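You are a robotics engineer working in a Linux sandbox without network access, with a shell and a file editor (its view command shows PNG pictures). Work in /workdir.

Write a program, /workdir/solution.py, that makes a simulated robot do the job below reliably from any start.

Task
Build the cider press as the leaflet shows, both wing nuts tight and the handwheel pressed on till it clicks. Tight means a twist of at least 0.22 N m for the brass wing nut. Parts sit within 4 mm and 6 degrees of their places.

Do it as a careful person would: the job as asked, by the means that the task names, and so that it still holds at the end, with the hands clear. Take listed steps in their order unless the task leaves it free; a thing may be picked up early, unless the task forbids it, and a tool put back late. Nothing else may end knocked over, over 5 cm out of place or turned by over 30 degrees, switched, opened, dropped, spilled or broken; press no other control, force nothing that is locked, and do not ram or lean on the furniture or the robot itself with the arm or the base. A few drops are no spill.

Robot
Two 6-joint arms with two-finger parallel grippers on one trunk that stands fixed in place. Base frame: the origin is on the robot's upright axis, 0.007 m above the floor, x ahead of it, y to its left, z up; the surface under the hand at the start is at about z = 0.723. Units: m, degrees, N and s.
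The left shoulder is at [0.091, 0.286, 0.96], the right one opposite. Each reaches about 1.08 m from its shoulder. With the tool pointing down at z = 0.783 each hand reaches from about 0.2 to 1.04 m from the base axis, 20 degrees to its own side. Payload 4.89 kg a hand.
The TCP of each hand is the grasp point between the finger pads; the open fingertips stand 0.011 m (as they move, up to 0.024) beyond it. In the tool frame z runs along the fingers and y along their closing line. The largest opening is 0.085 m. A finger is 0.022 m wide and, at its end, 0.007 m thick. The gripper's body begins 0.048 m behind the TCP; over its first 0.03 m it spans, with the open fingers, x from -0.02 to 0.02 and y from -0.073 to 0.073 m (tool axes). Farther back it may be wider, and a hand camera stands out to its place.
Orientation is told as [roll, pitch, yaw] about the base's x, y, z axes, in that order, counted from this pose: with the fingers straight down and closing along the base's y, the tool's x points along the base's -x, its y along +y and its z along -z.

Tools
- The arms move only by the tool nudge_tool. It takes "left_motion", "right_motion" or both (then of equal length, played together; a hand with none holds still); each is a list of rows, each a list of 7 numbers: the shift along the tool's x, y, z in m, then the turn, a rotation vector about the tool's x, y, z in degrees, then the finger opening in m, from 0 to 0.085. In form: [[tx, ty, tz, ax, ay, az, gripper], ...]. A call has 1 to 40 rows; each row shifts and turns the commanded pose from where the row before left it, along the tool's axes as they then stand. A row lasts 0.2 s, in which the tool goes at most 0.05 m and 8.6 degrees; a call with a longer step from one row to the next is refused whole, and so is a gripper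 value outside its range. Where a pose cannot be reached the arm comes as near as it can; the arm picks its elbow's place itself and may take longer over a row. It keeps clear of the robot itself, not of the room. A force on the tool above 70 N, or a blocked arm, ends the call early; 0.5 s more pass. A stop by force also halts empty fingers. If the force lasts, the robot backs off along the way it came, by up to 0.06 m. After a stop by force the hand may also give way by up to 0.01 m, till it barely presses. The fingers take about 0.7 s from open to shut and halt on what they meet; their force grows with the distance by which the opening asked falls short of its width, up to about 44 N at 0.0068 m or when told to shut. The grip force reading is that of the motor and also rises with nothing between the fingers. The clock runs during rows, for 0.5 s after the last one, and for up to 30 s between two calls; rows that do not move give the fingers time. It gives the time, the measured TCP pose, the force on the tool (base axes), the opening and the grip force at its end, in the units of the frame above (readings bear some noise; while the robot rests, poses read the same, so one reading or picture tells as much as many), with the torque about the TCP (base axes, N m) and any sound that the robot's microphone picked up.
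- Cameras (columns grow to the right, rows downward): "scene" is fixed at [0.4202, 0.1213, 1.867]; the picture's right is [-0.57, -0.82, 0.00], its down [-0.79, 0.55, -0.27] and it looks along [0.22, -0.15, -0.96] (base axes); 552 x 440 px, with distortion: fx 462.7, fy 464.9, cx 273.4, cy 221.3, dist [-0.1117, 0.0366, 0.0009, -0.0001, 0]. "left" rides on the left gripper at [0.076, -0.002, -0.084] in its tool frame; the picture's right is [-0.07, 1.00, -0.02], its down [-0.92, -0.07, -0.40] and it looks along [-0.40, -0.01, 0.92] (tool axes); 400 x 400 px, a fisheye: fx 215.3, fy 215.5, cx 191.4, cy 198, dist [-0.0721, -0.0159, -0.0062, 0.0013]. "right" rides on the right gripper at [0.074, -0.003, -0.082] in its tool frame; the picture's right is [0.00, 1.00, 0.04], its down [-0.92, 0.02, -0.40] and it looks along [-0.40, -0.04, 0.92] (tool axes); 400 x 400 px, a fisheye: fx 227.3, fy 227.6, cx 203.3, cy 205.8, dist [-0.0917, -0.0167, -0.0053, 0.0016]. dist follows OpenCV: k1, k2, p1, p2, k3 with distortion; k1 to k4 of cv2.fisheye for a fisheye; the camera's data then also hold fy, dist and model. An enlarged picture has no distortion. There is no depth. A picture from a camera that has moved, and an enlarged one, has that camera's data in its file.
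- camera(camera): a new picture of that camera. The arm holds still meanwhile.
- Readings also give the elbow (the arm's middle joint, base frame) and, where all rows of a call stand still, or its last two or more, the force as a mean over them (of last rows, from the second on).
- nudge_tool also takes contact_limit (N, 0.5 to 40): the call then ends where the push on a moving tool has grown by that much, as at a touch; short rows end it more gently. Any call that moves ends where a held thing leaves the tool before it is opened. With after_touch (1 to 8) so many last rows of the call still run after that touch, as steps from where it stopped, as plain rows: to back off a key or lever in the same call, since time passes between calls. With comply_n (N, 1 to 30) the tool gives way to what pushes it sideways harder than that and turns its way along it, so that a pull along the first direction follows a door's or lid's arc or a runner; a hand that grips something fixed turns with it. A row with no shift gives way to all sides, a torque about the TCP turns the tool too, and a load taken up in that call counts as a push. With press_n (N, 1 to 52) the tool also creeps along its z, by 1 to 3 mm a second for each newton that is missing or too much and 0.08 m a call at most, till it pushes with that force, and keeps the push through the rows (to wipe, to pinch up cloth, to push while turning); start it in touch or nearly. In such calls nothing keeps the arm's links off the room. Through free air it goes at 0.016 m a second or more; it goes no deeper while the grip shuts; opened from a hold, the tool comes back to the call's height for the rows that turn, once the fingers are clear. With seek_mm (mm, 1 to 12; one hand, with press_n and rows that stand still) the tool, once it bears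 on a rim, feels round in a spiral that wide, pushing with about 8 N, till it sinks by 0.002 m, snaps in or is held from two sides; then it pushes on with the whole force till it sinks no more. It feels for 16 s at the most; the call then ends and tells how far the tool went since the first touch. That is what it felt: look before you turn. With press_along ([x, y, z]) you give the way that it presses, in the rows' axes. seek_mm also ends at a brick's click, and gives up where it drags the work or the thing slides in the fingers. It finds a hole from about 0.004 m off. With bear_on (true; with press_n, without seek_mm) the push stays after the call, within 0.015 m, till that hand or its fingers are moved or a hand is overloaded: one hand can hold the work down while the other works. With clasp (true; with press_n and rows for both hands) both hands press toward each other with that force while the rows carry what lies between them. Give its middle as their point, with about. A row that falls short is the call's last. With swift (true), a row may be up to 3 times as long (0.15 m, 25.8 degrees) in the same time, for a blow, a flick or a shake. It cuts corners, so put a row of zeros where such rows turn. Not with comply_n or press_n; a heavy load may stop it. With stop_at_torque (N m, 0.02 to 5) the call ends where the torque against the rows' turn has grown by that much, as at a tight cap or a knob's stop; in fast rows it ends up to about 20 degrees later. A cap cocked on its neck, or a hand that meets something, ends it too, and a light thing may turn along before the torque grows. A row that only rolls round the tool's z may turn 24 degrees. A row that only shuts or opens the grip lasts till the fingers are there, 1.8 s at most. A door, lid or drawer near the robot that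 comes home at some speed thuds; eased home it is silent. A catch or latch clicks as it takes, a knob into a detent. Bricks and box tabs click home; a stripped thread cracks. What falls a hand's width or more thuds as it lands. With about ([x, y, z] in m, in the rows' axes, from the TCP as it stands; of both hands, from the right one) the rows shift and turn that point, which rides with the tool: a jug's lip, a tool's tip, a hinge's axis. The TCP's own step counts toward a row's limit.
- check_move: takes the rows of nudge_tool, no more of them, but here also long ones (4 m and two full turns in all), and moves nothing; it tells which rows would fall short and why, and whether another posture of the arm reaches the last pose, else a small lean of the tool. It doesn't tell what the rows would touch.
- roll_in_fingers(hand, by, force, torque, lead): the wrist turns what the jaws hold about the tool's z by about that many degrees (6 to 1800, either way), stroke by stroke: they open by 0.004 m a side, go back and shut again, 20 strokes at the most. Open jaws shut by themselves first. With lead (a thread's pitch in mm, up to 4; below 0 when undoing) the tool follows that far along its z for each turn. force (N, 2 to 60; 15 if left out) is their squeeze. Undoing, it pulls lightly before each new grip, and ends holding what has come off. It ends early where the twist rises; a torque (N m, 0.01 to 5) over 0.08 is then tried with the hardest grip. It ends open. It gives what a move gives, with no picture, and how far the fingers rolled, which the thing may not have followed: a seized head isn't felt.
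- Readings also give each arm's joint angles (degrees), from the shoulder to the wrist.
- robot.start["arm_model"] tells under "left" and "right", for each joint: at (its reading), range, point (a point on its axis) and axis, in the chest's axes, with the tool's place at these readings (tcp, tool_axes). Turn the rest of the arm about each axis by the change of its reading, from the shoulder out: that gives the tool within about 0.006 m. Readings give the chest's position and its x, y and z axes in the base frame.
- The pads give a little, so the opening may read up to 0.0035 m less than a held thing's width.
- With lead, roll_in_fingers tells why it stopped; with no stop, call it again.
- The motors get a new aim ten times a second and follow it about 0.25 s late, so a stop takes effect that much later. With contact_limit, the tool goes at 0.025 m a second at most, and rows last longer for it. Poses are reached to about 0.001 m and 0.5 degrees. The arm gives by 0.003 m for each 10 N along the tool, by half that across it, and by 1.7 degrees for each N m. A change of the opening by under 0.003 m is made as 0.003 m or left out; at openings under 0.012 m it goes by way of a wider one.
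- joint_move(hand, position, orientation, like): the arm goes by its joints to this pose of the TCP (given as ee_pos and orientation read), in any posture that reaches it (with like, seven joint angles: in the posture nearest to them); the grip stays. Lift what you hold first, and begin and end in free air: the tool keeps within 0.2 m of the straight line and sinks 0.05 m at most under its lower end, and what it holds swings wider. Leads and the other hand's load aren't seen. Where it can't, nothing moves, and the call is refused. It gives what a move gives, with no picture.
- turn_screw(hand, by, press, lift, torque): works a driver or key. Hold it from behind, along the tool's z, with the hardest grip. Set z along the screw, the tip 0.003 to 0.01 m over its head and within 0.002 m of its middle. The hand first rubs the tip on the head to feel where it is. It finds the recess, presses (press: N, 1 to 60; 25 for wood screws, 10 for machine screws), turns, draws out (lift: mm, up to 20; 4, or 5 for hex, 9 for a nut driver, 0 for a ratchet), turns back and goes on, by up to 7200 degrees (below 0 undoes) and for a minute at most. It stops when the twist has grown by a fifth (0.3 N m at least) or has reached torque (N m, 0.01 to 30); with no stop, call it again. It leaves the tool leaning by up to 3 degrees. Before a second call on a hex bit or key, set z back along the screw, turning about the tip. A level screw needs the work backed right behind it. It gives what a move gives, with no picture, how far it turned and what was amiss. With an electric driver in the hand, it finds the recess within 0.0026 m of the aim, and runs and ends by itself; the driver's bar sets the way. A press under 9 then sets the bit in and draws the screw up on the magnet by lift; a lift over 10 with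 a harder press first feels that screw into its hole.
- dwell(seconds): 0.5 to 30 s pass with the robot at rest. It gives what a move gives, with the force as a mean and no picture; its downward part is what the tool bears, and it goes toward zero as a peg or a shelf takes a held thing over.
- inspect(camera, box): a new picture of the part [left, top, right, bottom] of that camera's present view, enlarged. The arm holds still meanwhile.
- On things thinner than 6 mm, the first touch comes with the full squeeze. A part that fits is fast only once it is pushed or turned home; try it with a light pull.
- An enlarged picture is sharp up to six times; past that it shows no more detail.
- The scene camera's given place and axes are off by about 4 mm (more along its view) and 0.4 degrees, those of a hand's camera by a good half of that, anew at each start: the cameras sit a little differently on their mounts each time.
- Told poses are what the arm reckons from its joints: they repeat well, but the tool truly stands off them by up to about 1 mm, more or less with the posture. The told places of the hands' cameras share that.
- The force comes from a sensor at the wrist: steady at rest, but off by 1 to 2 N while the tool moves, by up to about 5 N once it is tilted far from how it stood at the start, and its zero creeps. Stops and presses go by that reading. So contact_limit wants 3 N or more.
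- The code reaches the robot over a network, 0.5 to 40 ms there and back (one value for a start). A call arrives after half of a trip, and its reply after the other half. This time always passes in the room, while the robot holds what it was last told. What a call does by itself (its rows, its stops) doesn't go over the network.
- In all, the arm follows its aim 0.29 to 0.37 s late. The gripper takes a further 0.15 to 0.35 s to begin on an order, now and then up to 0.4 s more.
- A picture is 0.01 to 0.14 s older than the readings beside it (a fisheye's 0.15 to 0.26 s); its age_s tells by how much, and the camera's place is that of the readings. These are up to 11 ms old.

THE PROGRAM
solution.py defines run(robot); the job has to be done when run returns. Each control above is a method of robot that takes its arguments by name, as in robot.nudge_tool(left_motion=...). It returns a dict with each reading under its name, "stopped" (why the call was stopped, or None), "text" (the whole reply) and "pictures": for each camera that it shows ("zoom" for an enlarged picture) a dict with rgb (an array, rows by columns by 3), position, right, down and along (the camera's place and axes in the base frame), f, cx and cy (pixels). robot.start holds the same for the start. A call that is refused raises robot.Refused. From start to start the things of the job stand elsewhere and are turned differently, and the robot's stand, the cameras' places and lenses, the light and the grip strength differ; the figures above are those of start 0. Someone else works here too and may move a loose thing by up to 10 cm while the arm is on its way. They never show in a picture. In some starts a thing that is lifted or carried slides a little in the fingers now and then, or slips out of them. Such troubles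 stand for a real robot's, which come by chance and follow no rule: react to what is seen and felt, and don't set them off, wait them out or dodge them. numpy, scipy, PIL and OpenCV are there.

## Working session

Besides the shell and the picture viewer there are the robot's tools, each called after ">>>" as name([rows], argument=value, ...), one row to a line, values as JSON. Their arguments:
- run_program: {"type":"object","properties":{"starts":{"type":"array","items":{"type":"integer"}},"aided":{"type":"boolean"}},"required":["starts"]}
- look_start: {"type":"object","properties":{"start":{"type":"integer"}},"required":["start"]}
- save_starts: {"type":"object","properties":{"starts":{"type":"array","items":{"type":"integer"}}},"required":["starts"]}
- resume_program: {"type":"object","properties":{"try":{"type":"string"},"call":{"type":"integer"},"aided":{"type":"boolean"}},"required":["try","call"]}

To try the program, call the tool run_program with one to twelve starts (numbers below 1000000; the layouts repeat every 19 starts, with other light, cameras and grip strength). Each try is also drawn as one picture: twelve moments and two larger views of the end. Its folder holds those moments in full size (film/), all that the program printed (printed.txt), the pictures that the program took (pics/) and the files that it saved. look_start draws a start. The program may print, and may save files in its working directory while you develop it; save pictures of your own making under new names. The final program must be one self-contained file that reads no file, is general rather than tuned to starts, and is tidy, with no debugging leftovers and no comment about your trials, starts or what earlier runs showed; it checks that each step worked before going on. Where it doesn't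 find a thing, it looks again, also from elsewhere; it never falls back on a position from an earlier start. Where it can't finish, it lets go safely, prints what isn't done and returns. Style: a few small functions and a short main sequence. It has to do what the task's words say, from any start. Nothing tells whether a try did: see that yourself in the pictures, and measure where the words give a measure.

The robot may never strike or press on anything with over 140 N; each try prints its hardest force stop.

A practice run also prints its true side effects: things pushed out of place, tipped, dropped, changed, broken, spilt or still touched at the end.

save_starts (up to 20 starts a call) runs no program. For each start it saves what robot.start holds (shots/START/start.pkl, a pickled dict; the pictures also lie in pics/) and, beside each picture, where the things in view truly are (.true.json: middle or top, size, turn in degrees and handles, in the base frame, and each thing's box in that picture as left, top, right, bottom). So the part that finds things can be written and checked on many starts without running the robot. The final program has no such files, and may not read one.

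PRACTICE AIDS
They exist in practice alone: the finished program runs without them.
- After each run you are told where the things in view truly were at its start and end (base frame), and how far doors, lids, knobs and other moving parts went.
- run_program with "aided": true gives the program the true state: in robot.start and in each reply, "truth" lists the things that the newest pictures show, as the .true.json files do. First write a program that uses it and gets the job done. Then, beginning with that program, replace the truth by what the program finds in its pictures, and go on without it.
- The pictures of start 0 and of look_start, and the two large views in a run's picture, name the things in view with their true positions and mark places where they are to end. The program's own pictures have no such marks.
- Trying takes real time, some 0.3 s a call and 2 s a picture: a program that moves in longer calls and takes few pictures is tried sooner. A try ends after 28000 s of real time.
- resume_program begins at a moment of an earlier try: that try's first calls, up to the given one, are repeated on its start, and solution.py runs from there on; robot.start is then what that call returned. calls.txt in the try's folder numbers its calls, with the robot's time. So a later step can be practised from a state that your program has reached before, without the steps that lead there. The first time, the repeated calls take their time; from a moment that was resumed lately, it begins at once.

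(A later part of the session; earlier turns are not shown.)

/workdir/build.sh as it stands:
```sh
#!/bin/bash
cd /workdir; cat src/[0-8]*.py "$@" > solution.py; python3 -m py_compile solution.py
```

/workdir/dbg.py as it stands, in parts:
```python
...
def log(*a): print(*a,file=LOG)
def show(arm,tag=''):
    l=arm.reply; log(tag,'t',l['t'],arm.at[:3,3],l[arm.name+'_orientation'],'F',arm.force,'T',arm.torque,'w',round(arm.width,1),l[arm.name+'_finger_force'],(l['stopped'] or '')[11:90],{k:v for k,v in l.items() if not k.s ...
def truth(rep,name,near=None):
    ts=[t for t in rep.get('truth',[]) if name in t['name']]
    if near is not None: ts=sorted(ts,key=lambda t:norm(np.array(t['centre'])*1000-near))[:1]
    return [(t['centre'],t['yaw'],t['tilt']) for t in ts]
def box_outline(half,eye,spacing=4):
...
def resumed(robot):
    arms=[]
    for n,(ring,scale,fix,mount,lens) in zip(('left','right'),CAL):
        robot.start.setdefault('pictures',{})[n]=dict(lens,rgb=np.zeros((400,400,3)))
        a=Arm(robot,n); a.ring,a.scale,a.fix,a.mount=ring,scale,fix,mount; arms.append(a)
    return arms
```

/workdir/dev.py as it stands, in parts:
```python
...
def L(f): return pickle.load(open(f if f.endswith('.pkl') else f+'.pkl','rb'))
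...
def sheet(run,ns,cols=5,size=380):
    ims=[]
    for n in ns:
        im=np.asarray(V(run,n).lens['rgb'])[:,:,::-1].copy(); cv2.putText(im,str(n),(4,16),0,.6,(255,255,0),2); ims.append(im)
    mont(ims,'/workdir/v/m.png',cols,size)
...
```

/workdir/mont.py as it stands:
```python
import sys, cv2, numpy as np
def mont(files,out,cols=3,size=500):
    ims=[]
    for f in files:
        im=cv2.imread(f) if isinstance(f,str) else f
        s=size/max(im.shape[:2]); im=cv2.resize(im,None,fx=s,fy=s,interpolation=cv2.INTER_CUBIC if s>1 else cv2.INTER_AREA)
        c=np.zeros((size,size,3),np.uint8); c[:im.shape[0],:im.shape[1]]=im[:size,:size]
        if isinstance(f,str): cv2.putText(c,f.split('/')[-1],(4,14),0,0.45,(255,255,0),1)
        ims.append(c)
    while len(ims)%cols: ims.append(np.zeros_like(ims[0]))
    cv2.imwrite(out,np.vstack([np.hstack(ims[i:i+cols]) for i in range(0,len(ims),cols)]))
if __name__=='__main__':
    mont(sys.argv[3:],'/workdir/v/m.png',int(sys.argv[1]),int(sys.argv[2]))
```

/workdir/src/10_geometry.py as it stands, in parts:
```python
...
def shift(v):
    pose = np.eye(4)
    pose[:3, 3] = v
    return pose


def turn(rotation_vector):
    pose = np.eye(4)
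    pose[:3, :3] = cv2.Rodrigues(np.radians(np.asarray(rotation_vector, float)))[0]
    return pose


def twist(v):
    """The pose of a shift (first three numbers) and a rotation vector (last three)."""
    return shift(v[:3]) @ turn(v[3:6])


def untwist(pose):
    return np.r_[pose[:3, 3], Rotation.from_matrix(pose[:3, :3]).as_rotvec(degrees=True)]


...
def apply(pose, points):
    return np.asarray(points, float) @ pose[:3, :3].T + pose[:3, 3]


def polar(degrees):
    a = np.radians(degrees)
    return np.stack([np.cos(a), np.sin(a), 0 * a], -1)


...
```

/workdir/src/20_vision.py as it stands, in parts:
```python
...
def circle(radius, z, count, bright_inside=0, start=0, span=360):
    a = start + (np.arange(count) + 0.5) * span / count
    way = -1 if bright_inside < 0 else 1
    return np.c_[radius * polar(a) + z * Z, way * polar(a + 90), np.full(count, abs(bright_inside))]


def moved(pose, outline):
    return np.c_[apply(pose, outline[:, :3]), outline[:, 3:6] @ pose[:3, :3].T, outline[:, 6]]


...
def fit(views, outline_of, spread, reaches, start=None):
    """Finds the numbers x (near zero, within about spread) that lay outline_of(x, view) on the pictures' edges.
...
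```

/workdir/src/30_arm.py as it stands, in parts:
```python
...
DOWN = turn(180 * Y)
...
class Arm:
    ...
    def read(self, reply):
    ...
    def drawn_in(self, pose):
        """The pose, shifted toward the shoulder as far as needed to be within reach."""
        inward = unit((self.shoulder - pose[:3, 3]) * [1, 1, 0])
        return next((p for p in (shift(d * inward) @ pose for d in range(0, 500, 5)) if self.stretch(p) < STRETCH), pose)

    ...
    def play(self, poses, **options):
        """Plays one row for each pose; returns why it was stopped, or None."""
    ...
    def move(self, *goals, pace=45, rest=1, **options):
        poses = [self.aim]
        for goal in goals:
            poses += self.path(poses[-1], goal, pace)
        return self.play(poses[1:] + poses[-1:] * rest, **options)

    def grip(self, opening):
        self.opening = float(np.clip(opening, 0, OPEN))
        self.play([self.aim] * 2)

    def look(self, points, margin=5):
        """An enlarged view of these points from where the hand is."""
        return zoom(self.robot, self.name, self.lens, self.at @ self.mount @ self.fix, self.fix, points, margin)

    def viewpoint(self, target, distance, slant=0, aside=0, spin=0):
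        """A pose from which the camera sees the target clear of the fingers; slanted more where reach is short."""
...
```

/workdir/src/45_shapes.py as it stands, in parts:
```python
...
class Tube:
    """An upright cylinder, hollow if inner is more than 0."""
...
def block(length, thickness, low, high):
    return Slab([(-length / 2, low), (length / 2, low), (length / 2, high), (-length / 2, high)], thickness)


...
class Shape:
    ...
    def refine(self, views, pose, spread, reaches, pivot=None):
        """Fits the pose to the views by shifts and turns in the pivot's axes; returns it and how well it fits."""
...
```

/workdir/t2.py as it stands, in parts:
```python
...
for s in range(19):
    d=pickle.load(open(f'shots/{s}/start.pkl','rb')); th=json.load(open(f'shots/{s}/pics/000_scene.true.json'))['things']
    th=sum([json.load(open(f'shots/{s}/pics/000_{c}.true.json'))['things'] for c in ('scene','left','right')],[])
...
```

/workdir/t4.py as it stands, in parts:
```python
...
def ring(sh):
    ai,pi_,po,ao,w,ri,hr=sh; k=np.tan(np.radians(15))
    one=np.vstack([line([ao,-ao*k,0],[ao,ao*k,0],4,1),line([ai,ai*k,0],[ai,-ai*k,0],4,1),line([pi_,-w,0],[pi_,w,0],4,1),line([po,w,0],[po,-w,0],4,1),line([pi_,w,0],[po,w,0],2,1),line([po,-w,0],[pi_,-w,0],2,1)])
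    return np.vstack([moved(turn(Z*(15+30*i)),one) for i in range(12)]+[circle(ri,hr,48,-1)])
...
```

```bash
cd /workdir && for f in dev.py dbg.py cal7.py e1.py e2.py; do echo "#### $f"; cat $f; done; ls runs 2>/dev/null | head -30
```

```text
#### dev.py
import glob, pickle, sys
for _f in sorted(glob.glob('/workdir/src/[0-8]*.py')): exec(compile(open(_f).read(),_f,'exec'))
np.set_printoptions(precision=2,suppress=True,linewidth=170)
def L(f): return pickle.load(open(f if f.endswith('.pkl') else f+'.pkl','rb'))
def draw(v,outlines,k=2,gamma=1,cols=((255,0,255),(255,255,0),(0,255,0),(0,0,255))):
    im=cv2.resize((255*(np.asarray(v.lens['rgb'])/255)**gamma).astype(np.uint8)[:,:,::-1],None,fx=k,fy=k,interpolation=cv2.INTER_CUBIC)
    if isinstance(outlines,np.ndarray): outlines=[outlines]
    for i,E in enumerate(outlines):
        for u,w in np.clip(v.project(E[:,:3]),-5000,5000): cv2.circle(im,(int(((u+.5)*k-.5)*16),int(((w+.5)*k-.5)*16)),16,cols[i%len(cols)],-1,cv2.LINE_AA,4)
    return im
from mont import mont
def V(run,n):
    d=glob.glob(f'/workdir/runs/{run}*')[0] if not run[-1].isdigit() or '_' not in run else f'/workdir/runs/{run}'
    return View(*L(d+'/v%03d'%n))
def sheet(run,ns,cols=5,size=380):
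    ims=[]
    for n in ns:
        im=np.asarray(V(run,n).lens['rgb'])[:,:,::-1].copy(); cv2.putText(im,str(n),(4,16),0,.6,(255,255,0),2); ims.append(im)
    mont(ims,'/workdir/v/m.png',cols,size)
def vray(v,u,w): return unit(v.pose[:3,:3]@[(u-v.lens['cx'])/v.lens['f'],(w-v.lens['cy'])/v.lens['f'],1])
def tri(obs):
    A=np.zeros((3,3));b=np.zeros(3)
    for v,u,w in obs:
        d=vray(v,u,w); M=np.eye(3)-np.outer(d,d); A+=M; b+=M@v.eye
    return np.linalg.solve(A,b)
def onz(v,u,w,z): d=vray(v,u,w); return v.eye+d*(z-v.eye[2])/d[2]
def ortho(v,o,ex,ey,half,n=600,grid=5,c=(0,0),gamma=.7):
    a=(np.arange(n)+.5)/n*2*half-half; U,W=np.meshgrid(a+c[0],-a+c[1])
    im=cv2.remap((255*(np.asarray(v.lens['rgb'])/255)**gamma).astype(np.uint8)[:,:,::-1].copy(),v.project(o+U[...,None]*ex+W[...,None]*ey).astype(np.float32),None,cv2.INTER_CUBIC)
    if not grid: return im
    ov=im.copy(); ks=range(-60,61); q=lambda k:(int(round((k*grid-c[0]+half)/2/half*n-.5)),int(round((c[1]-k*grid+half)/2/half*n-.5)))
    for k in ks: cv2.line(ov,(q(k)[0],0),(q(k)[0],n),(255,255,0),1); cv2.line(ov,(0,q(k)[1]),(n,q(k)[1]),(255,255,0),1)
    im=cv2.addWeighted(im,.75,ov,.25,0)
    for k in ks: cv2.putText(im,'%g'%(k*grid),(q(k)[0]-8,10),0,.35,(255,255,255),1); cv2.putText(im,'%g'%(k*grid),(0,q(k)[1]+3),0,.35,(255,255,255),1)
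    return im
#### dbg.py
import pickle, time
_n=[0]; _zoom=zoom
def zoom(robot,camera,lens,pose,fix,points,margin):
    v=_zoom(robot,camera,lens,pose,fix,points,margin); _n[0]+=1; v.n=_n[0]
    pickle.dump((v.lens,fix),open('v%03d.pkl'%_n[0],'wb')); return v
LOG=open('log.txt','w',buffering=1)
np.set_printoptions(precision=2,suppress=True,linewidth=200)
def log(*a): print(*a,file=LOG)
def show(arm,tag=''):
    l=arm.reply; log(tag,'t',l['t'],arm.at[:3,3],l[arm.name+'_orientation'],'F',arm.force,'T',arm.torque,'w',round(arm.width,1),l[arm.name+'_finger_force'],(l['stopped'] or '')[11:90],{k:v for k,v in l.items() if not k.startswith(('left_','right_','chest','left joints','right joints','stopped')) and k not in ('text','t','stopped','pictures','truth','arm_model')} or '')
def truth(rep,name,near=None):
    ts=[t for t in rep.get('truth',[]) if name in t['name']]
    if near is not None: ts=sorted(ts,key=lambda t:norm(np.array(t['centre'])*1000-near))[:1]
    return [(t['centre'],t['yaw'],t['tilt']) for t in ts]
def box_outline(half,eye,spacing=4):
    out=[]
    for k in range(3):
        i,j=(k+1)%3,(k+2)%3
        for a,b in product((-1,1),repeat=2):
            if a*eye[i]>half[i] or b*eye[j]>half[j]:
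                c=np.zeros(3); c[i]=a*half[i]; c[j]=b*half[j]; d=np.eye(3)[k]*half[k]
                out.append(line(c-d,c+d,6 if half[k]<8 else 10))
    return np.vstack(out)
def resumed(robot):
    arms=[]
    for n,(ring,scale,fix,mount,lens) in zip(('left','right'),CAL):
        robot.start.setdefault('pictures',{})[n]=dict(lens,rgb=np.zeros((400,400,3)))
        a=Arm(robot,n); a.ring,a.scale,a.fix,a.mount=ring,scale,fix,mount; arms.append(a)
    return arms
#### cal7.py
import base64
CAL=pickle.loads(base64.b64decode(b'gASVDwgAAAAAAABdlCgojBZudW1weS5fY29yZS5tdWx0aWFycmF5lIwMX3JlY29uc3RydWN0lJOUjAVudW1weZSMB25kYXJyYXmUk5RLAIWUQwFilIeUUpQoSwFLBEsEhpRoBIwFZHR5cGWUk5SMAmY4lImIh5RSlChLA4wBPJROTk5K/////0r/////SwB0lGKJQ4D/FtMwh/3vPyjl/aFfJ5k/AAAAAAAAAABHbM5evfeGQCjl/aFfJ5m//xbTMIf97z8AAAAAAAAAABxsv+RNnS7AAAAAAAAAAAAAAAAAAAAAAAAAAAAAAPA/GF6QepYdiEAAAAAAAAAAAAAAAAAAAAAAAAAAAAAAAAAAAAAAAADwP5R0lGJoAYwGc2NhbGFylJOUaA2MAmY4lImIh5RSlChLA2gRTk5OSv////9K/////0sAdJRiQwhuCmh1KmLwP5SGlFKUaANoBksAhZRoCIeUUpQoSwFLBEsEhpRoEIlDgKAlirzi/+8/hBi0xGjfOD9sV8y3EpV1v6B9fQmYm+C/5m2nG/w2Or9DnU7/7//vPzvsteCd1W+/BJdreUCT9D9w7VYFfJN1P0e5NVHs2W8/lW1oDdP/7z97jZ1bw5kQQAAAAAAAAAAAAAAAAAAAAAAAAAAAAAAAAAAAAAAAAPA/lHSUYmgDaAZLAIWUaAiHlFKUKEsBSwRLBIaUaBCJQ4CBj+ZpDU+xvxJ4o8v3Tu2/h4TsExJT2b/AU17J2ClTQCiuerLy6u8/yjtgUuBLsr/VYZ5Eh350vwBSx/xWvuW/cQ7JWz1EmL/zul/180fZv+4EldJFY+0/AJwse03VVMAAAAAAAAAAAAAAAAAAAAAAAAAAAAAAAAAAAAAAAADwP5R0lGJ9lCiMCHBvc2l0aW9ulGgDaAZLAIWUaAiHlFKUKEsBSwOFlGgQiUMYWYY41sVt4j/7OnDOiNLaPwK8BRIUP/I/lHSUYowFcmlnaHSUaANoBksAhZRoCIeUUpQoSwFLA4WUaBCJQxh24JwRpb2xPyegibDh6e8//mX35GGhlj+UdJRijARkb3dulGgDaAZLAIWUaAiHlFKUKEsBSwOFlGgQiUMYDJOpglFJ7T9uNIC3QIKyv0+vlGWIY9k/lHSUYowFYWxvbmeUaANoBksAhZRoCIeUUpQoSwFLA4WUaBCJQxjo2az6XG3ZP588LNSa5n2/IEHxY8xd7b+UdJRijAFmlEdAaumZmZmZmowCY3iUR0Bn7MzMzMzNjAJjeZRHQGjAAAAAAACMAmZ5lEdAavAAAAAAAIwEZGlzdJRoA2gGSwCFlGgIh5RSlChLAUsEhZRoEIlDIEymCkYldbK/uY0G8BZIkL8TYcPTK2V5v5T2Bl+YTFU/lHSUYowFbW9kZWyUjAdmaXNoZXlllIwFYWdlX3OURz/JN0vGp++ejANyZ2KUaANoBksAhZRoCIeUUpQoSwFNkAFNkAFLAIeUaBmJQwCUdJRidXSUKGgDaAZLAIWUaAiHlFKUKEsBSwRLBIaUaBCJQ4DmsQ7ri/3vP7OJo3BHD5k/AAAAAAAAAAA1vCmkI/CGQLOJo3BHD5m/5rEO64v97z8AAAAAAAAAAGk4YekkAyvAAAAAAAAAAAAAAAAAAAAAAAAAAAAAAPA/26OBGNApiEAAAAAAAAAAAAAAAAAAAAAAAAAAAAAAAAAAAAAAAADwP5R0lGJoFmgZQwjdI8o2tFDwP5SGlFKUaANoBksAhZRoCIeUUpQoSwFLBEsEhpRoEIlDgLL07qP//+8/oniKKgdkQD/hNetTAvYzv30WzzL89PY/nHIIQlNnQL9Uf8j8/f/vPy+Ie3wtKlW/NMOqzOlEzL/Tnz/TKesz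P0kL5vbQKlU/6nwmJ/7/7z+nu9ccmhIDwAAAAAAAAAAAAAAAAAAAAAAAAAAAAAAAAAAAAAAAAPA/lHSUYmgDaAZLAIWUaAiHlFKUKEsBSwRLBIaUaBCJQ4BDqVxPMV1hP3f6Tu6oUe2/qHJdbqSk2b9wZmZmZoZSQOhAL6Ca+e8/b0QDH3oskj8eQoKAihKivwAzMzMzMwvA5U0nCvwypD+P7a+DSp7ZvxPRjKEbTO0/CAAAAACAVMAAAAAAAAAAAAAAAAAAAAAAAAAAAAAAAAAAAAAAAADwP5R0lGJ9lCiMCHBvc2l0aW9ulGgDaAZLAIWUaAiHlFKUKEsBSwOFlGgQiUMYGsBbIEHx4z8Cmggbnl7Rv5m7lpAPevE/lHSUYowFcmlnaHSUaANoBksAhZRoCIeUUpQoSwFLA4WUaBCJQxgVjErqBDRhv9GRXP5D+u8/001iEFg5pL+UdJRijARkb3dulGgDaAZLAIWUaAiHlFKUKEsBSwOFlGgQiUMY4QuTqYJR7T9yio7k8h+SP+auJeSDntk/lHSUYowFYWxvbmeUaANoBksAhZRoCIeUUpQoSwFLA4WUaBCJQxj3deCcEaXZP1D8GHPXEqK/lPYGX5hM7b+UdJRiaEdHQGxpmZmZmZqMAmN4lEdAaWmZmZmZmowCY3mUR0BpuZmZmZmajAJmeZRHQGxzMzMzMzOMBGRpc3SUaANoBksAhZRoCIeUUpQoSwFLBIWUaBCJQyAoDwu1pnm3v9JvXwfOGZG/oWez6nO1db8tQxzr4jZaP5R0lGKMBW1vZGVslIwHZmlzaGV5ZZSMBWFnZV9zlEc/y0OVgQYk3WhVaANoBksAhZRoCIeUUpQoSwFNkAFNkAFLAIeUaBmJaFp0lGJ1dJRlLg=='))
#### e1.py
def run(robot):
    arms=[Arm(robot,n) for n in ('left','right')]
    park=lambda a:a.move(shift([520,a.side*480,1100])@DOWN)
    for a in arms: park(a)
    near=green_disc([View(p) for p in robot.start['pictures'].values()],ground(np.array([800,50,778]),[300,500],3))
    for a in arms[::-1]:
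        t=time.process_time(); a.ring,a.scale=survey_ring(a,near,360); log(untwist(a.ring),a.scale,untwist(a.fix),time.process_time()-t); show(a); park(a)
    pickle.dump([(a.ring,a.scale,a.fix,a.mount,a.lens) for a in arms],open('cal.pkl','wb'))
    a=arms[0]; s=np.mean([a.scale for a in arms]); base=a.ring@shift(-37*s*Z); half=np.array([10.3,4.6,49.8])*s
    st=[t for t in robot.start['truth'] if 'stave' in t['name'] and t['centre'][1]>0]
    offs=[(0,0),(1,0),(0,1),(2,0),(0,2),(1.5,-1.5)]
    for k,t in enumerate(st):
        P=shift([t['centre'][0]*1000,t['centre'][1]*1000,base[2,3]+50*s])@turn((t['yaw']%180-180)*Z)
        G=shift((50*s+2)*Z)@DOWN
        a.opening=26; a.move(shift(170*Z)@P@G,shift(45*Z)@P@G,rest=2)
        v=a.look(apply(P,box_outline(half,apply(inv(P),a.at[:3,3]-P[:3,0]*75))[:,:3]))
        x,q=fit([v],lambda x,v:moved(P@twist(x),box_outline(half,apply(inv(P),v.eye))),[5,5,0,0,0,5],(3,2,1,.7)); P=P@twist(x); log('stave',k,x,q)
        a.move(P@G,contact_limit=5); show(a,'down'); a.grip(0); show(a,'grip'); H=inv(a.at)@P; H[1,3]=0
        H=shift(H[:3,3])@inv(DOWN)
        a.move(shift(210*Z)@P@G)
        phi=[195,165,135,105,75,45][k]
        goal=base@turn(phi*Z)@shift([55.25*s,0,(37+50)*s])@turn(-90*Z)
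        a.move(shift(175*Z)@goal@inv(H),shift(5*Z)@goal@inv(H),rest=2)
        Q=a.at@H; v=a.look(apply(Q,[[0,15,-60],[0,-15,-60],[10,0,50],[-20,0,-60]]))
        x,q=fit([v],lambda x,v:moved(Q@twist(x),box_outline(half,apply(inv(Q),v.eye))),[1,1,1,.3,.5,.3],(2,1,.7)); log('inhand',x,q)
        y,q=fit([v],lambda x,v:moved(a.ring@twist(x),scaled(s,RING)),[1,1,1,0,0,0],(2,1,.7)); log('ring',y,q)
        goal=goal@shift([*offs[k],0])
        a.move(shift(-30*Z)@goal@inv(H),contact_limit=6,pace=3); show(a,'ins'); log('   rel',untwist(inv(goal)@a.at@H),truth(a.reply,'stave',goal[:3,3]))
        if (a.at@H)[2,3]>goal[2,3]-15:
            a.play([a.aim]*3,press_n=10,seek_mm=4); show(a,'seek'); log('   rel',untwist(inv(goal)@a.at@H),truth(a.reply,'stave',goal[:3,3]))
        a.grip(18); show(a,'open'); a.move(shift(200*Z)@a.aim); log(truth(a.reply,'stave',goal[:3,3]))
#### e2.py
def run(robot):
    l,r=resumed(robot)
    park=lambda a:a.move(shift([520,a.side*480,1100])@DOWN)
    def shots(a,P,rad,views,extra=()):
        P=np.array(P,float)
        for d,sl,asd in views:
            g=a.viewpoint(P,d,sl,asd); up=lambda p:a.drawn_in(shift(max(0,1020-p[2,3])*Z)@p)
            a.move(up(a.aim),up(g),g,rest=2); v=a.look(P+rad*np.vstack([np.eye(3),-np.eye(3)])); show(a,v.n)
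            for Q,rr in extra: a.look(np.array(Q)+rr*np.vstack([np.eye(3),-np.eye(3)]))
    shots(l,[603,262,728],22,((200,0,0),(280,65,25),(260,35,-10)))
    shots(l,[875,337,751],75,((300,0,0),(330,50,-15)))
    shots(l,[847,181,748],48,((250,0,0),(300,20,-45)))
    park(l)
    shots(r,[894,-10,790],128,((330,0,0),(400,50,-15)),(([894,-10,785],45),))
    shots(r,[848,-205,745],30,((200,0,0),(260,20,55)))
    shots(r,[831,-451,742],70,((260,0,0),(300,60,10)))
    shots(r,[640,-452,726],22,((200,0,0),(240,50,20)))
    park(r)
002_start0
003_start0
004_start0
005_start0
005_start16
005_start2
005_start7
006_start0
007_start0
008_start0
009_start0
```

View /workdir/start0/pics/000_scene.png

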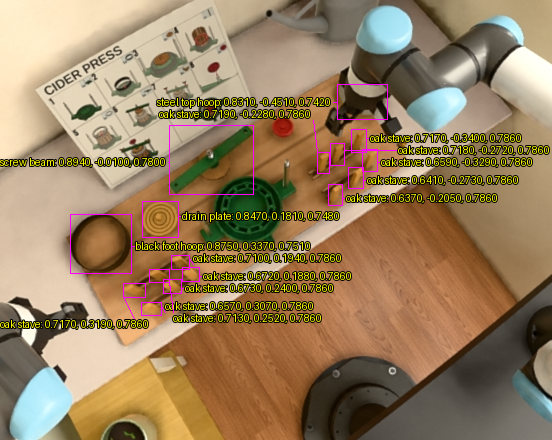

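```bash
cd /workdir && python3 -c "
from dev import *
sheet('009',range(1,18),6,300)
import json
print(open('shots/0/pics/000_scene.true.json').read()[:1500]) if glob.glob('shots/0/pics/000_scene.true.json') else print(glob.glob('shots/0/pics/*'))
"; cat runs/007_start0/calls.txt | tail -8; cat runs/007_start0/log.txt | tail -12
```

```text
{"time_s": 0.0, "things": [{"name": "drain plate", "centre": [0.847, 0.181, 0.748], "size": [0.092, 0.092, 0.026], "yaw": -119.0, "tilt": 0, "foot_top_z": [0.734, 0.761], "box": [142, 201, 178, 237]}, {"name": "black foot hoop", "centre": [0.875, 0.337, 0.751], "size": [0.144, 0.144, 0.033], "yaw": -79.0, "tilt": 0, "foot_top_z": [0.734, 0.768], "box": [70, 214, 131, 273]}, {"name": "steel top hoop", "centre": [0.831, -0.451, 0.742], "size": [0.134, 0.134, 0.017], "yaw": -153.0, "tilt": 9, "foot_top_z": [0.719, 0.765], "box": [337, 84, 387, 119]}, {"name": "screw beam", "centre": [0.894, -0.01, 0.78], "size": [0.253, 0.09, 0.091], "yaw": -84.0, "tilt": 0, "foot_top_z": [0.734, 0.825], "box": [169, 125, 253, 194]}, {"name": "oak stave", "centre": [0.672, 0.188, 0.786], "size": [0.021, 0.01, 0.102], "yaw": 89.0, "tilt": 0, "foot_top_z": [0.734, 0.837], "box": [182, 267, 199, 281]}, {"name": "oak stave", "centre": [0.673, 0.24, 0.786], "size": [0.021, 0.01, 0.102], "yaw": 88.0, "tilt": 0, "foot_top_z": [0.734, 0.837], "box": [163, 279, 181, 293]}, {"name": "oak stave", "centre": [0.657, 0.307, 0.786], "size": [0.021, 0.01, 0.102], "yaw": -87.0, "tilt": 0, "foot_top_z": [0.734, 0.837], "box": [141, 302, 161, 315]}, {"name": "oak stave", "centre": [0.71, 0.194, 0.786], "size": [0.021, 0.01, 0.102], "yaw": -107.0, "tilt": 0, "foot_top_z": [0.734, 0.837], "box": [171, 255, 189, 269]}, {"name": "oak stave", "centre": [0.713, 0.252, 0.786], "size":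 [0.021, 0.01, 0.102], "yaw": 76.0, "
81 193.4 s nudge_tool
82 195.0 s nudge_tool
83 196.8 s nudge_tool
84 200.1 s nudge_tool
85 200.1 s inspect
86 202.8 s nudge_tool
87 204.2 s nudge_tool
88 206.0 s nudge_tool
   rel [ -0.06  -0.28 -19.21  -0.1    0.1    0.01] [([0.751, 0.041, 0.804], 164.0, 0)]
open t 185.2 [751.4  40.6 856.8] [-0.1, 0.1, -16.4] F [-0.1  0.   0.7] T [0. 0. 0.] w 18.5 0.0  
[([0.75, 0.041, 0.804], 164.0, 0)]
stave 5 [ 1.72  0.11  0.    0.    0.   -0.46] [np.float64(0.9260608343534915)]
down t 193.4 [715.9 317.2 837.4] [-0.2, 0.0, -98.4] F [0.4 0.  0.5] T [0.   0.06 0.02] w 26.4 0.2  
grip t 195.0 [715.9 317.2 837.4] [-0.2, 0.0, -98.4] F [ 0.5 -0.2  0.7] T [0.02 0.07 0.  ] w 9.7 43.7  
inhand [ 0.23 -0.12  0.25  0.04  0.17  0.  ] [np.float64(0.5202957815787228)]
ring [ 0.46  0.83 -0.3   0.    0.    0.  ] [np.float64(0.46701318808140857)]
ins t 202.8 [776.   23.1 855.8] [0.2, 0.0, -46.3] F [0.3 1.  0.8] T [ 0.08 -0.15 -0.01] w 9.7 44.0 stopped in row 11 (left hand): the force on the tool changed by as much as was asked; the commanded pose now lies on the row's line, as far along as the tool got {'stopped in row 11 (left hand)': "the force on the tool changed by as much as was asked; the commanded pose now lies on the row's line, as far along as the tool got"}
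   rel [ -1.24   1.43 -19.4    0.2    0.     0.11] [([0.776, 0.025, 0.804], 134.0, 1)]
open t 204.2 [775.3  22.4 855.9] [0.1, 0.0, -46.3] F [-0.8  0.1 -0.2] T [-0.01 -0.09  0.  ] w 18.5 0.0  
[([0.776, 0.025, 0.804], 134.0, 0)]
```

View /workdir/v/m.png

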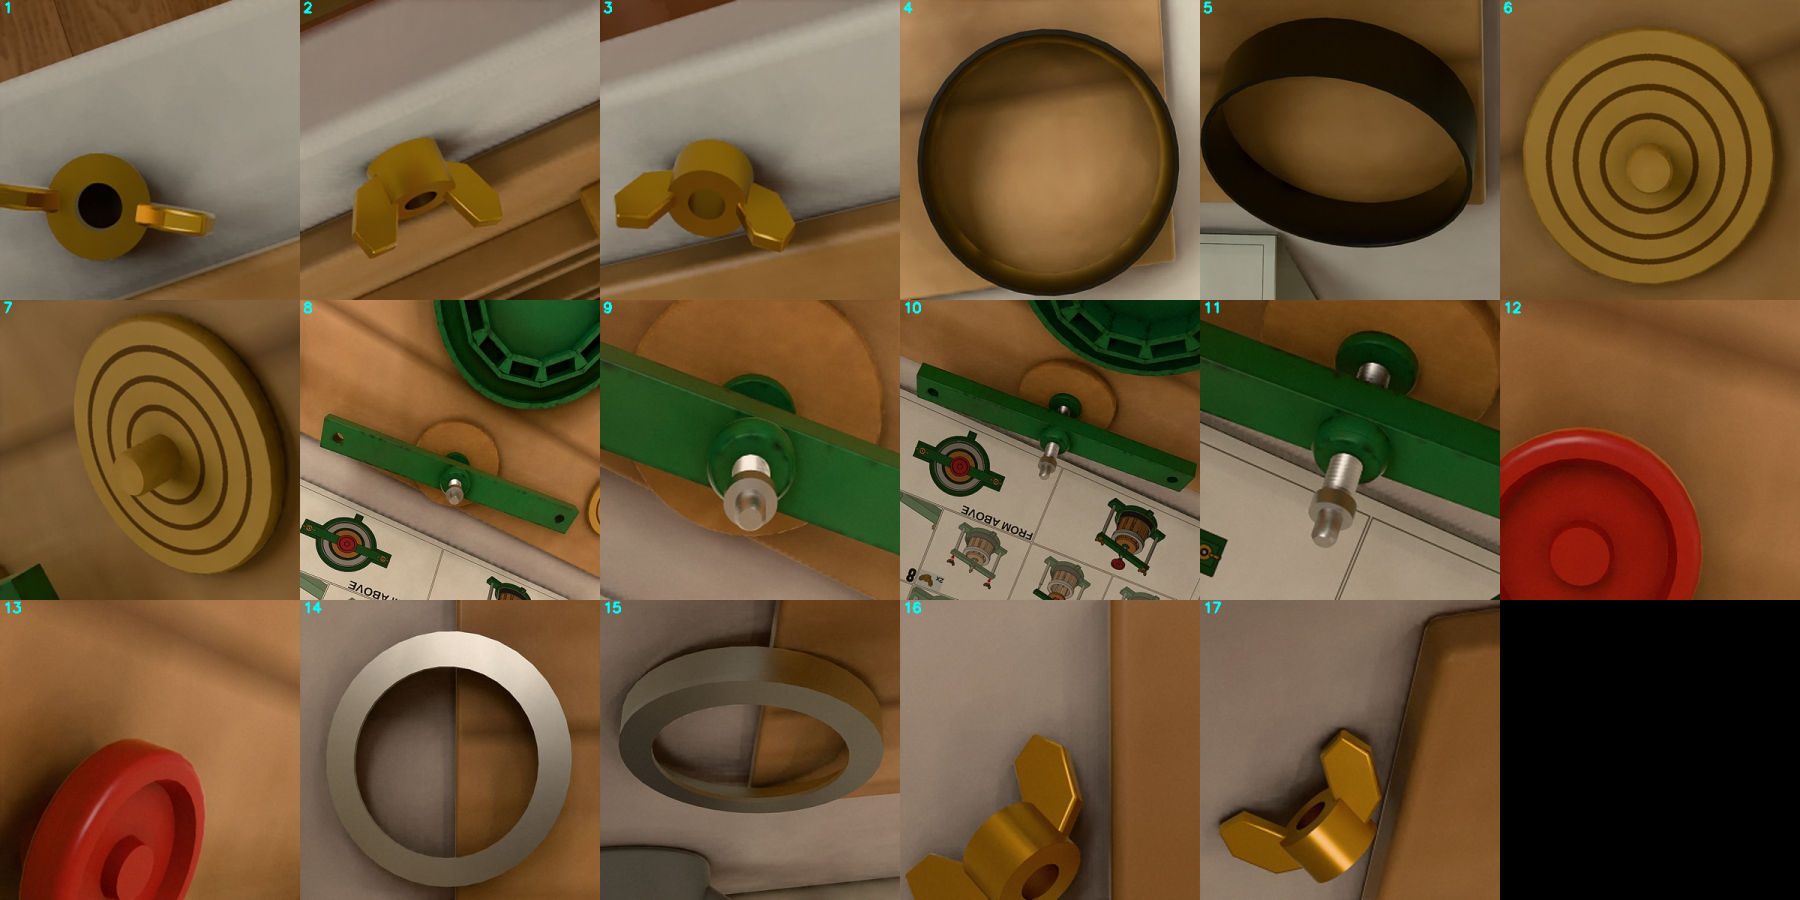

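```bash
cd /workdir && cat > t8.py <<'E'
from dev import *
import sys
ims=[]
for s in map(int,sys.argv[1:]):
    st=L(f'shots/{s}/start.pkl'); 
    for cam in ('scene','right'):
        rgb=np.asarray(st['pictures'][cam]['rgb']); f=rgb.astype(np.float32)
        red=(f[...,0]-2.2*f[...,1])/(f[...,0]+20)
        sc=cv2.GaussianBlur(np.clip(red,0,1),(0,0),5); y,x=np.unravel_index(sc.argmax(),sc.shape)
        im=cv2.getRectSubPix(rgb[:,:,::-1].copy(),(44,44),(float(x),float(y))); im=cv2.resize(im,(176,176),interpolation=cv2.INTER_CUBIC); cv2.putText(im,str(s),(4,16),0,.6,(255,255,0),2); ims.append(im)
mont(ims,'v/m.png',10,150)
E
python3 t8.py $(seq 0 19)
```

```text
(no output)
```

View /workdir/v/m.png

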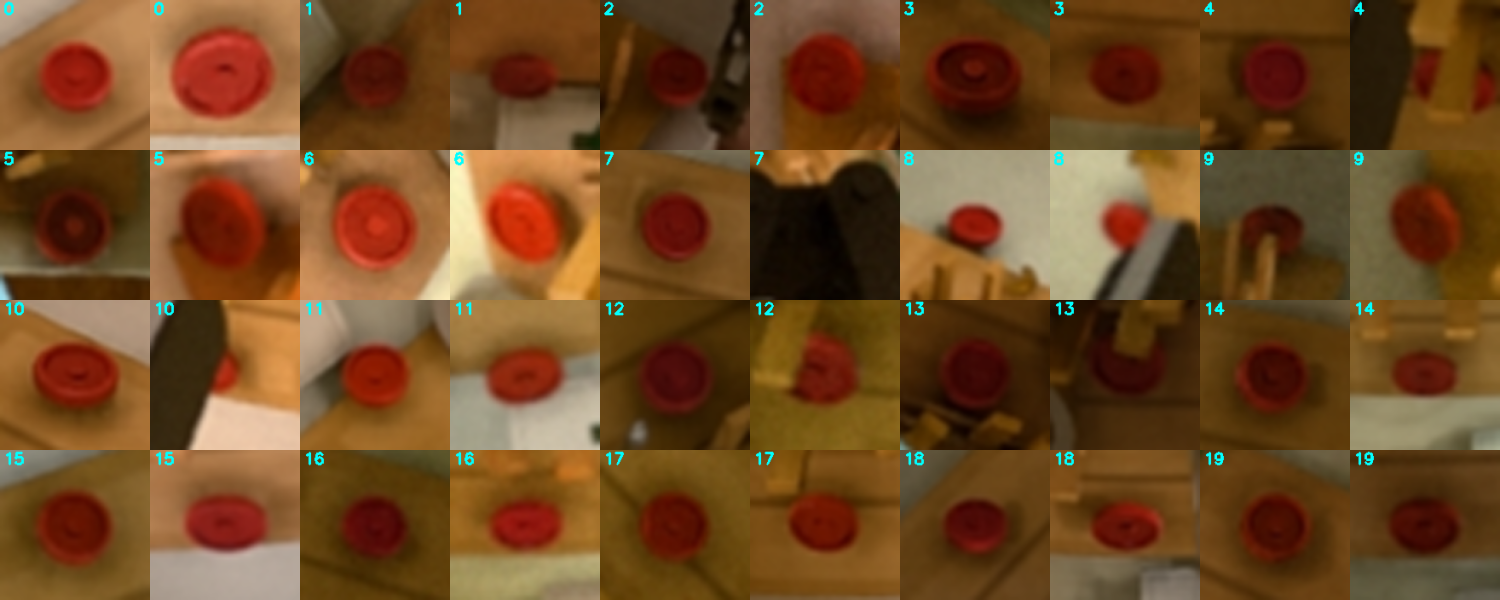

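```bash
cd /workdir && cat > e3.py <<'E'
def run(robot):
    l,r=resumed(robot); s=1.022
    for a in (l,r): a.base=a.ring@shift(-37*s*Z)
    park=lambda a:a.move(shift([520,a.side*480,1100])@DOWN)
    T=robot.camera(camera='scene')['truth']
    tr=lambda n:[t for t in T if n in t['name']]
    def now(n): log('   truth',truth(robot.camera(camera='scene'),n))
    def travel(a,g,h=1000):
        up=lambda p:a.drawn_in(shift(max(0,h-p[2,3])*Z)@p); a.move(up(a.aim),up(g),g,rest=2)
    def pick(a,P,G,op):
        a.opening=op; travel(a,shift(50*Z)@P@G); a.look(P[:3,3]+60*polar(np.arange(0,360,45))); a.move(P@G,contact_limit=6); show(a,'down'); a.grip(0); show(a,'grip'); H=inv(a.at)@P; a.move(shift(40*Z)@a.aim,pace=10,rest=3); show(a,'lift'); return H
    def put(a,goal,H,over,op,name):
        travel(a,shift(over*Z)@goal@inv(H),1020); a.look(goal[:3,3]+over*Z+80*polar(np.arange(0,360,45)))
        a.move(shift(-12*Z)@goal@inv(H),contact_limit=6,pace=3); show(a,'put'); log('   rel',untwist(inv(goal)@a.at@H)); now(name)
        if (a.at@H)[2,3]>goal[2,3]+4:
            a.play([a.aim]*3,press_n=10,seek_mm=4); show(a,'seek'); log('   rel',untwist(inv(goal)@a.at@H))
        a.grip(op); a.move(shift(60*Z)@a.aim); a.aim=a.at; now(name)
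    c=lambda t:1000*np.array(t['centre'])
    P=shift(c(tr('black')[0])-16.5*Z); G=shift([-69.2*s,0,33.1+14])@turn(90*Z)@DOWN
    H=pick(l,P@turn(-30*Z),G,16); put(l,l.base@shift(18*s*Z)@turn(-30*Z),H,30,14,'black')
    P=shift(c(tr('plate')[0])-13.3*Z); G=shift([0,0,10+24])@DOWN
    H=pick(l,P,G,32); put(l,l.base@shift(18*s*Z),H,30,28,'plate')
    for a in (l,r):
        for k,t in enumerate([t for t in tr('stave') if t['centre'][1]*a.side>0]):
            half=np.array([10.3,4.6,49.8])*s
            P=shift([*c(t)[:2],a.base[2,3]+50*s])@turn((t['yaw']%180-180*(a.side>0))*Z); G=shift((50*s+2)*Z)@DOWN
            a.opening=26; a.move(shift(170*Z)@P@G,shift(45*Z)@P@G,rest=2)
            v=a.look(apply(P,box_outline(half,apply(inv(P),a.at[:3,3]-P[:3,0]*75))[:,:3]))
            x,q=fit([v],lambda x,v:moved(P@twist(x),box_outline(half,apply(inv(P),v.eye))),[5,5,0,0,0,5],(3,2,1,.7)); P=P@twist(x)
            a.move(P@G,contact_limit=5); a.grip(0); H=inv(a.at)@P; H[1,3]=0; H=shift(H[:3,3])@inv(DOWN); a.move(shift(170*Z)@P@G)
            goal=a.base@turn(a.side*(15+30*k)*Z)@shift([55.25*s,0,(37+50)*s])@turn(-90*a.side*Z)
            a.move(shift(135*Z)@goal@inv(H),shift(20*Z)@goal@inv(H),rest=2)
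            a.move(shift(-30*Z)@goal@inv(H),contact_limit=6,pace=3); log('stave',k,untwist(inv(goal)@a.at@H))
            if (a.at@H)[2,3]>goal[2,3]-15:
                a.play([a.aim]*3,press_n=10,seek_mm=4); log('   seek',untwist(inv(goal)@a.at@H))
            a.grip(18); a.move(shift(150*Z)@a.aim); a.aim=a.at
        park(a)
    T=robot.camera(camera='scene')['truth']; log([(t['centre'],t['tilt']) for t in tr('stave')])
    steel=Shape(s,[Tube(49.3,65.6,13.4,16.1),Tube(62.8,65.6,0,16.1)])
    P=shift(c(tr('steel')[0])-8*Z)@turn(9*X); vs=[]
    for asd in (-20,20):
        r.move(r.viewpoint(P[:3,3],330,15,asd),rest=2); vs.append(r.look(apply(P,steel.cloud),15))
    P,q=steel.refine(vs,P,[5,5,5,5,5,0],(4,3,2,1)); log('steel',untwist(P),q)
    G=turn(90*Z)@shift([57.5*s,0,4+24])@turn(-90*Z)@DOWN
    H=pick(r,P@turn(45*Z),G,34); put(r,r.base@shift((118-13.4)*s*Z)@turn(45*Z),H,25,26,'steel')
    beam=Shape(s,[block(247,26.6,31.2,45.7),Tube(0,44,0,8),Tube(0,13,45.7,55)],[moved(shift(x*X),circle(4.5,45.7,14)) for x in (-109.5,109.5)])
    t=tr('beam')[0]; P=shift([*c(t)[:2],r.base[2,3]])@turn(t['yaw']*Z); vs=[]
    for asd in (-20,20):
        travel(r,r.viewpoint(P[:3,3]+45*Z,330,10,asd)); vs.append(r.look(apply(P,beam.cloud),15))
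    P,q=beam.refine(vs,P,[5,5,2,0,0,5],(4,3,2,1)); log('beam',untwist(P),q); pickle.dump(P,open('beam.pkl','wb'))
E
./build.sh dbg.py cal7.py e3.py
```

```text
(no output)
```

>>> resume_program(try="007_start0", call=24, aided=true)

```text
start 0: the program ran to its end; ended at 448 s after 162 calls; force stops 0; side effects: none; picture: runs/010_start0/film.png
truly, at the start (base frame, m): drain plate middle [0.847, 0.181, 0.748], turned -119.0 degrees; black foot hoop middle [0.875, 0.337, 0.751], turned -79.0 degrees; steel top hoop middle [0.831, -0.451, 0.742], turned -153.0 degrees; screw beam middle [0.894, -0.01, 0.78], turned -84.0 degrees; oak stave middle [0.672, 0.188, 0.786], turned 89.0 degrees; oak stave middle [0.673, 0.24, 0.786], turned 88.0 degrees; oak stave middle [0.657, 0.307, 0.786], turned -87.0 degrees; oak stave middle [0.71, 0.194, 0.786], turned -107.0 degrees; oak stave middle [0.713, 0.252, 0.786], turned 76.0 degrees; oak stave middle [0.717, 0.319, 0.786], turned 82.0 degrees; oak stave middle [0.637, -0.205, 0.786], turned 93.0 degrees; oak stave middle [0.641, -0.273, 0.786], turned 92.0 degrees; oak stave middle [0.659, -0.329, 0.786], turned 89.0 degrees; oak stave middle [0.719, -0.228, 0.786], turned 90.0 degrees; oak stave middle [0.718, -0.272, 0.786], turned 85.0 degrees; oak stave middle [0.717, -0.34, 0.786], turned 92.0 degrees
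truly, at the end (base frame, m): drain plate middle [0.735, -0.015, 0.766], turned -120.0 degrees; black foot hoop middle [0.734, -0.013, 0.77], turned -76.0 degrees; steel top hoop middle [0.734, -0.014, 0.85], turned -155.0 degrees; screw beam middle [0.894, -0.01, 0.78], turned -84.0 degrees; oak stave middle [0.789, 0.0, 0.804], turned 103.0 degrees; oak stave middle [0.775, 0.092, 0.756], turned 107.0 degrees; oak stave middle [0.807, 0.068, 0.756], turned -111.0 degrees; oak stave middle [0.721, 0.041, 0.804], turned 13.0 degrees; oak stave middle [0.696, 0.027, 0.804], turned -137.0 degrees; oak stave middle [0.68, 0.003, 0.804], turned -106.0 degrees; oak stave middle [0.788, -0.029, 0.804], turned 73.0 degrees; oak stave middle [0.795, -0.112, 0.755], turned 179.0 degrees; oak stave middle [0.772, -0.044, 0.789], turned -5.0 degrees; oak stave middle [0.718, -0.068, 0.804], turned -17.0 degrees; oak stave middle [0.694, -0.053, 0.804], turned -47.0 degrees; oak stave middle [0.68, -0.026, 0.804], turned -77.0 degrees
```

```bash
cd /workdir && sed -i "s/and k not in ('text','t','stopped','pictures','truth','arm_model')/and k not in ('text','t','stopped','pictures','truth','arm_model') and 'stopped' not in k/" dbg.py; cut -c1-220 runs/010_start0/log.txt
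```

```text
down t 47.2 [814.6 372.2 783.2] [-0.3, -0.1, 60.1] F [-0.1  0.2 -0.1] T [-0.03  0.    0.  ] w 16.1 0.1  
grip t 48.8 [814.6 372.2 783.3] [-0.3, -0.1, 60.2] F [0.  0.2 0. ] T [-0.02  0.04  0.04] w 3.5 40.2  
lift t 51.0 [814.5 372.3 822.4] [-0.1, -0.1, 60.1] F [-0.4  0.4 -1.8] T [ 0.    0.04 -0.01] w 3.5 40.6  
put t 59.0 [675.8  21.3 801.5] [-0.6, -0.2, 58.8] F [-0.7 -0.1  0.3] T [0.06 0.03 0.  ] w 3.5 40.0 row 14 (left hand): the force on the tool changed by as much as was asked; the  
   rel [ 0.59  0.22  0.79  0.1  -0.3   0.01]
   truth [([0.736, -0.014, 0.77], -80.0, 0)]
   truth [([0.736, -0.014, 0.77], -80.0, 0)]
down t 68.9 [847.2 180.6 769. ] [-0.1, -0.1, 0.1] F [-0.1  0.1 -0.4] T [0. 0. 0.] w 31.9 0.1  
grip t 70.3 [847.2 180.5 769.1] [-0.1, -0.1, 0.1] F [0.  0.1 0. ] T [0.   0.02 0.  ] w 15.6 44.0  
lift t 72.5 [847.  180.4 808.8] [-0.1, -0.1, 0.1] F [-0.3 -0.6 -1.3] T [ 0.1  -0.02  0.  ] w 15.6 44.2  
put t 79.9 [735.4 -15.6 787.6] [-0.1, 0.1, -1.3] F [-0.6 -0.2  0.7] T [-0.02 -0.05 -0.01] w 15.6 43.4 row 13 (left hand): the force on the tool changed by as much as was asked; the  
   rel [ 0.12  0.22  0.92 -0.    0.2   0.01]
   truth [([0.736, -0.015, 0.766], -120.0, 0)]
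   truth [([0.736, -0.015, 0.766], -120.0, 0)]
stave 0 [  0.43  -0.01 -18.91   0.4    0.1    0.11]
stave 1 [-0.58 -0.42 -0.81 -0.2   0.1  -0.19]
   seek [-17.77  14.35 -47.69   3.37   7.9    3.06]
stave 2 [-0.05 -0.03 -0.91 -0.2   0.1  -0.19]
   seek [-0.33  1.82 -1.61 -0.4   0.2  -0.19]
stave 3 [  0.46   0.55 -19.42  -0.1   -0.1   -0.09]
stave 4 [  0.99  -0.04 -19.41   0.2   -0.    -0.19]
stave 5 [-0.74 -0.32  0.09 -0.2   0.2   0.21]
   seek [  2.43   0.39 -19.51   0.1   -0.1    0.31]
stave 0 [ -0.67  -0.36 -19.61   0.2    0.1   -0.1 ]
stave 1 [0.12 0.08 3.39 0.2  0.   0.  ]
   seek [ -7.13 -12.34 -36.23  -3.48   6.15   1.68]
stave 2 [-0.18 -0.31 -0.12 -0.    0.    0.3 ]
   seek [ 1.23  1.78 -2.02 -0.2   0.3   0.8 ]
stave 3 [  0.47   0.28 -19.11  -0.1   -0.1   -0.2 ]
stave 4 [ -0.21   0.12 -13.81  -0.1    0.1   -0.2 ]
   seek [ -0.6    0.24 -15.51  -0.1   -0.1   -1.3 ]
stave 5 [ -0.77   0.85 -16.61   0.1    0.1   -0.2 ]
[([0.789, 0.0, 0.804], 0), ([0.775, 0.092, 0.756], 110), ([0.807, 0.068, 0.756], 108), ([0.721, 0.041, 0.804], 0), ([0.696, 0.027, 0.804], 0), ([0.68, 0.003, 0.804], 0), ([0.788, -0.029, 0.804], 1), ([0.795, -0.112, 0.75
steel [ 830.57 -450.56  733.58    9.41    0.28   -0.02] 0.627855273546184
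down t 428.6 [ 789.8 -414.   768.6] [6.7, -6.4, 44.5] F [ 0.2 -0.1 -0.5] T [0.02 0.02 0.02] w 34.3 0.0  
grip t 430.2 [ 789.8 -414.1  768.3] [6.8, -6.4, 44.5] F [ 0.1 -0.1 -0.3] T [0.03 0.05 0.03] w 17.2 44.1  
lift t 432.4 [ 789.2 -414.1  808.4] [6.8, -6.4, 44.5] F [-0.1  0.2 -2.1] T [ 0.03  0.03 -0.01] w 17.2 44.1  
put t 440.1 [694.2  29.5 870.6] [-0.1, 0.0, 43.5] F [-0.3 -0.3 -0.1] T [0.08 0.03 0.02] w 17.2 43.9 row 12 (right hand): the force on the tool changed by as much as was asked; the 
   rel [ 0.35  0.22  0.2  -0.01 -0.03 -0.  ]
   truth [([0.734, -0.014, 0.851], -154.0, 1)]
   truth [([0.734, -0.014, 0.85], -155.0, 0)]
beam [894.05  -9.56 734.82   0.     0.   -84.36] 0.7498383333628857
```

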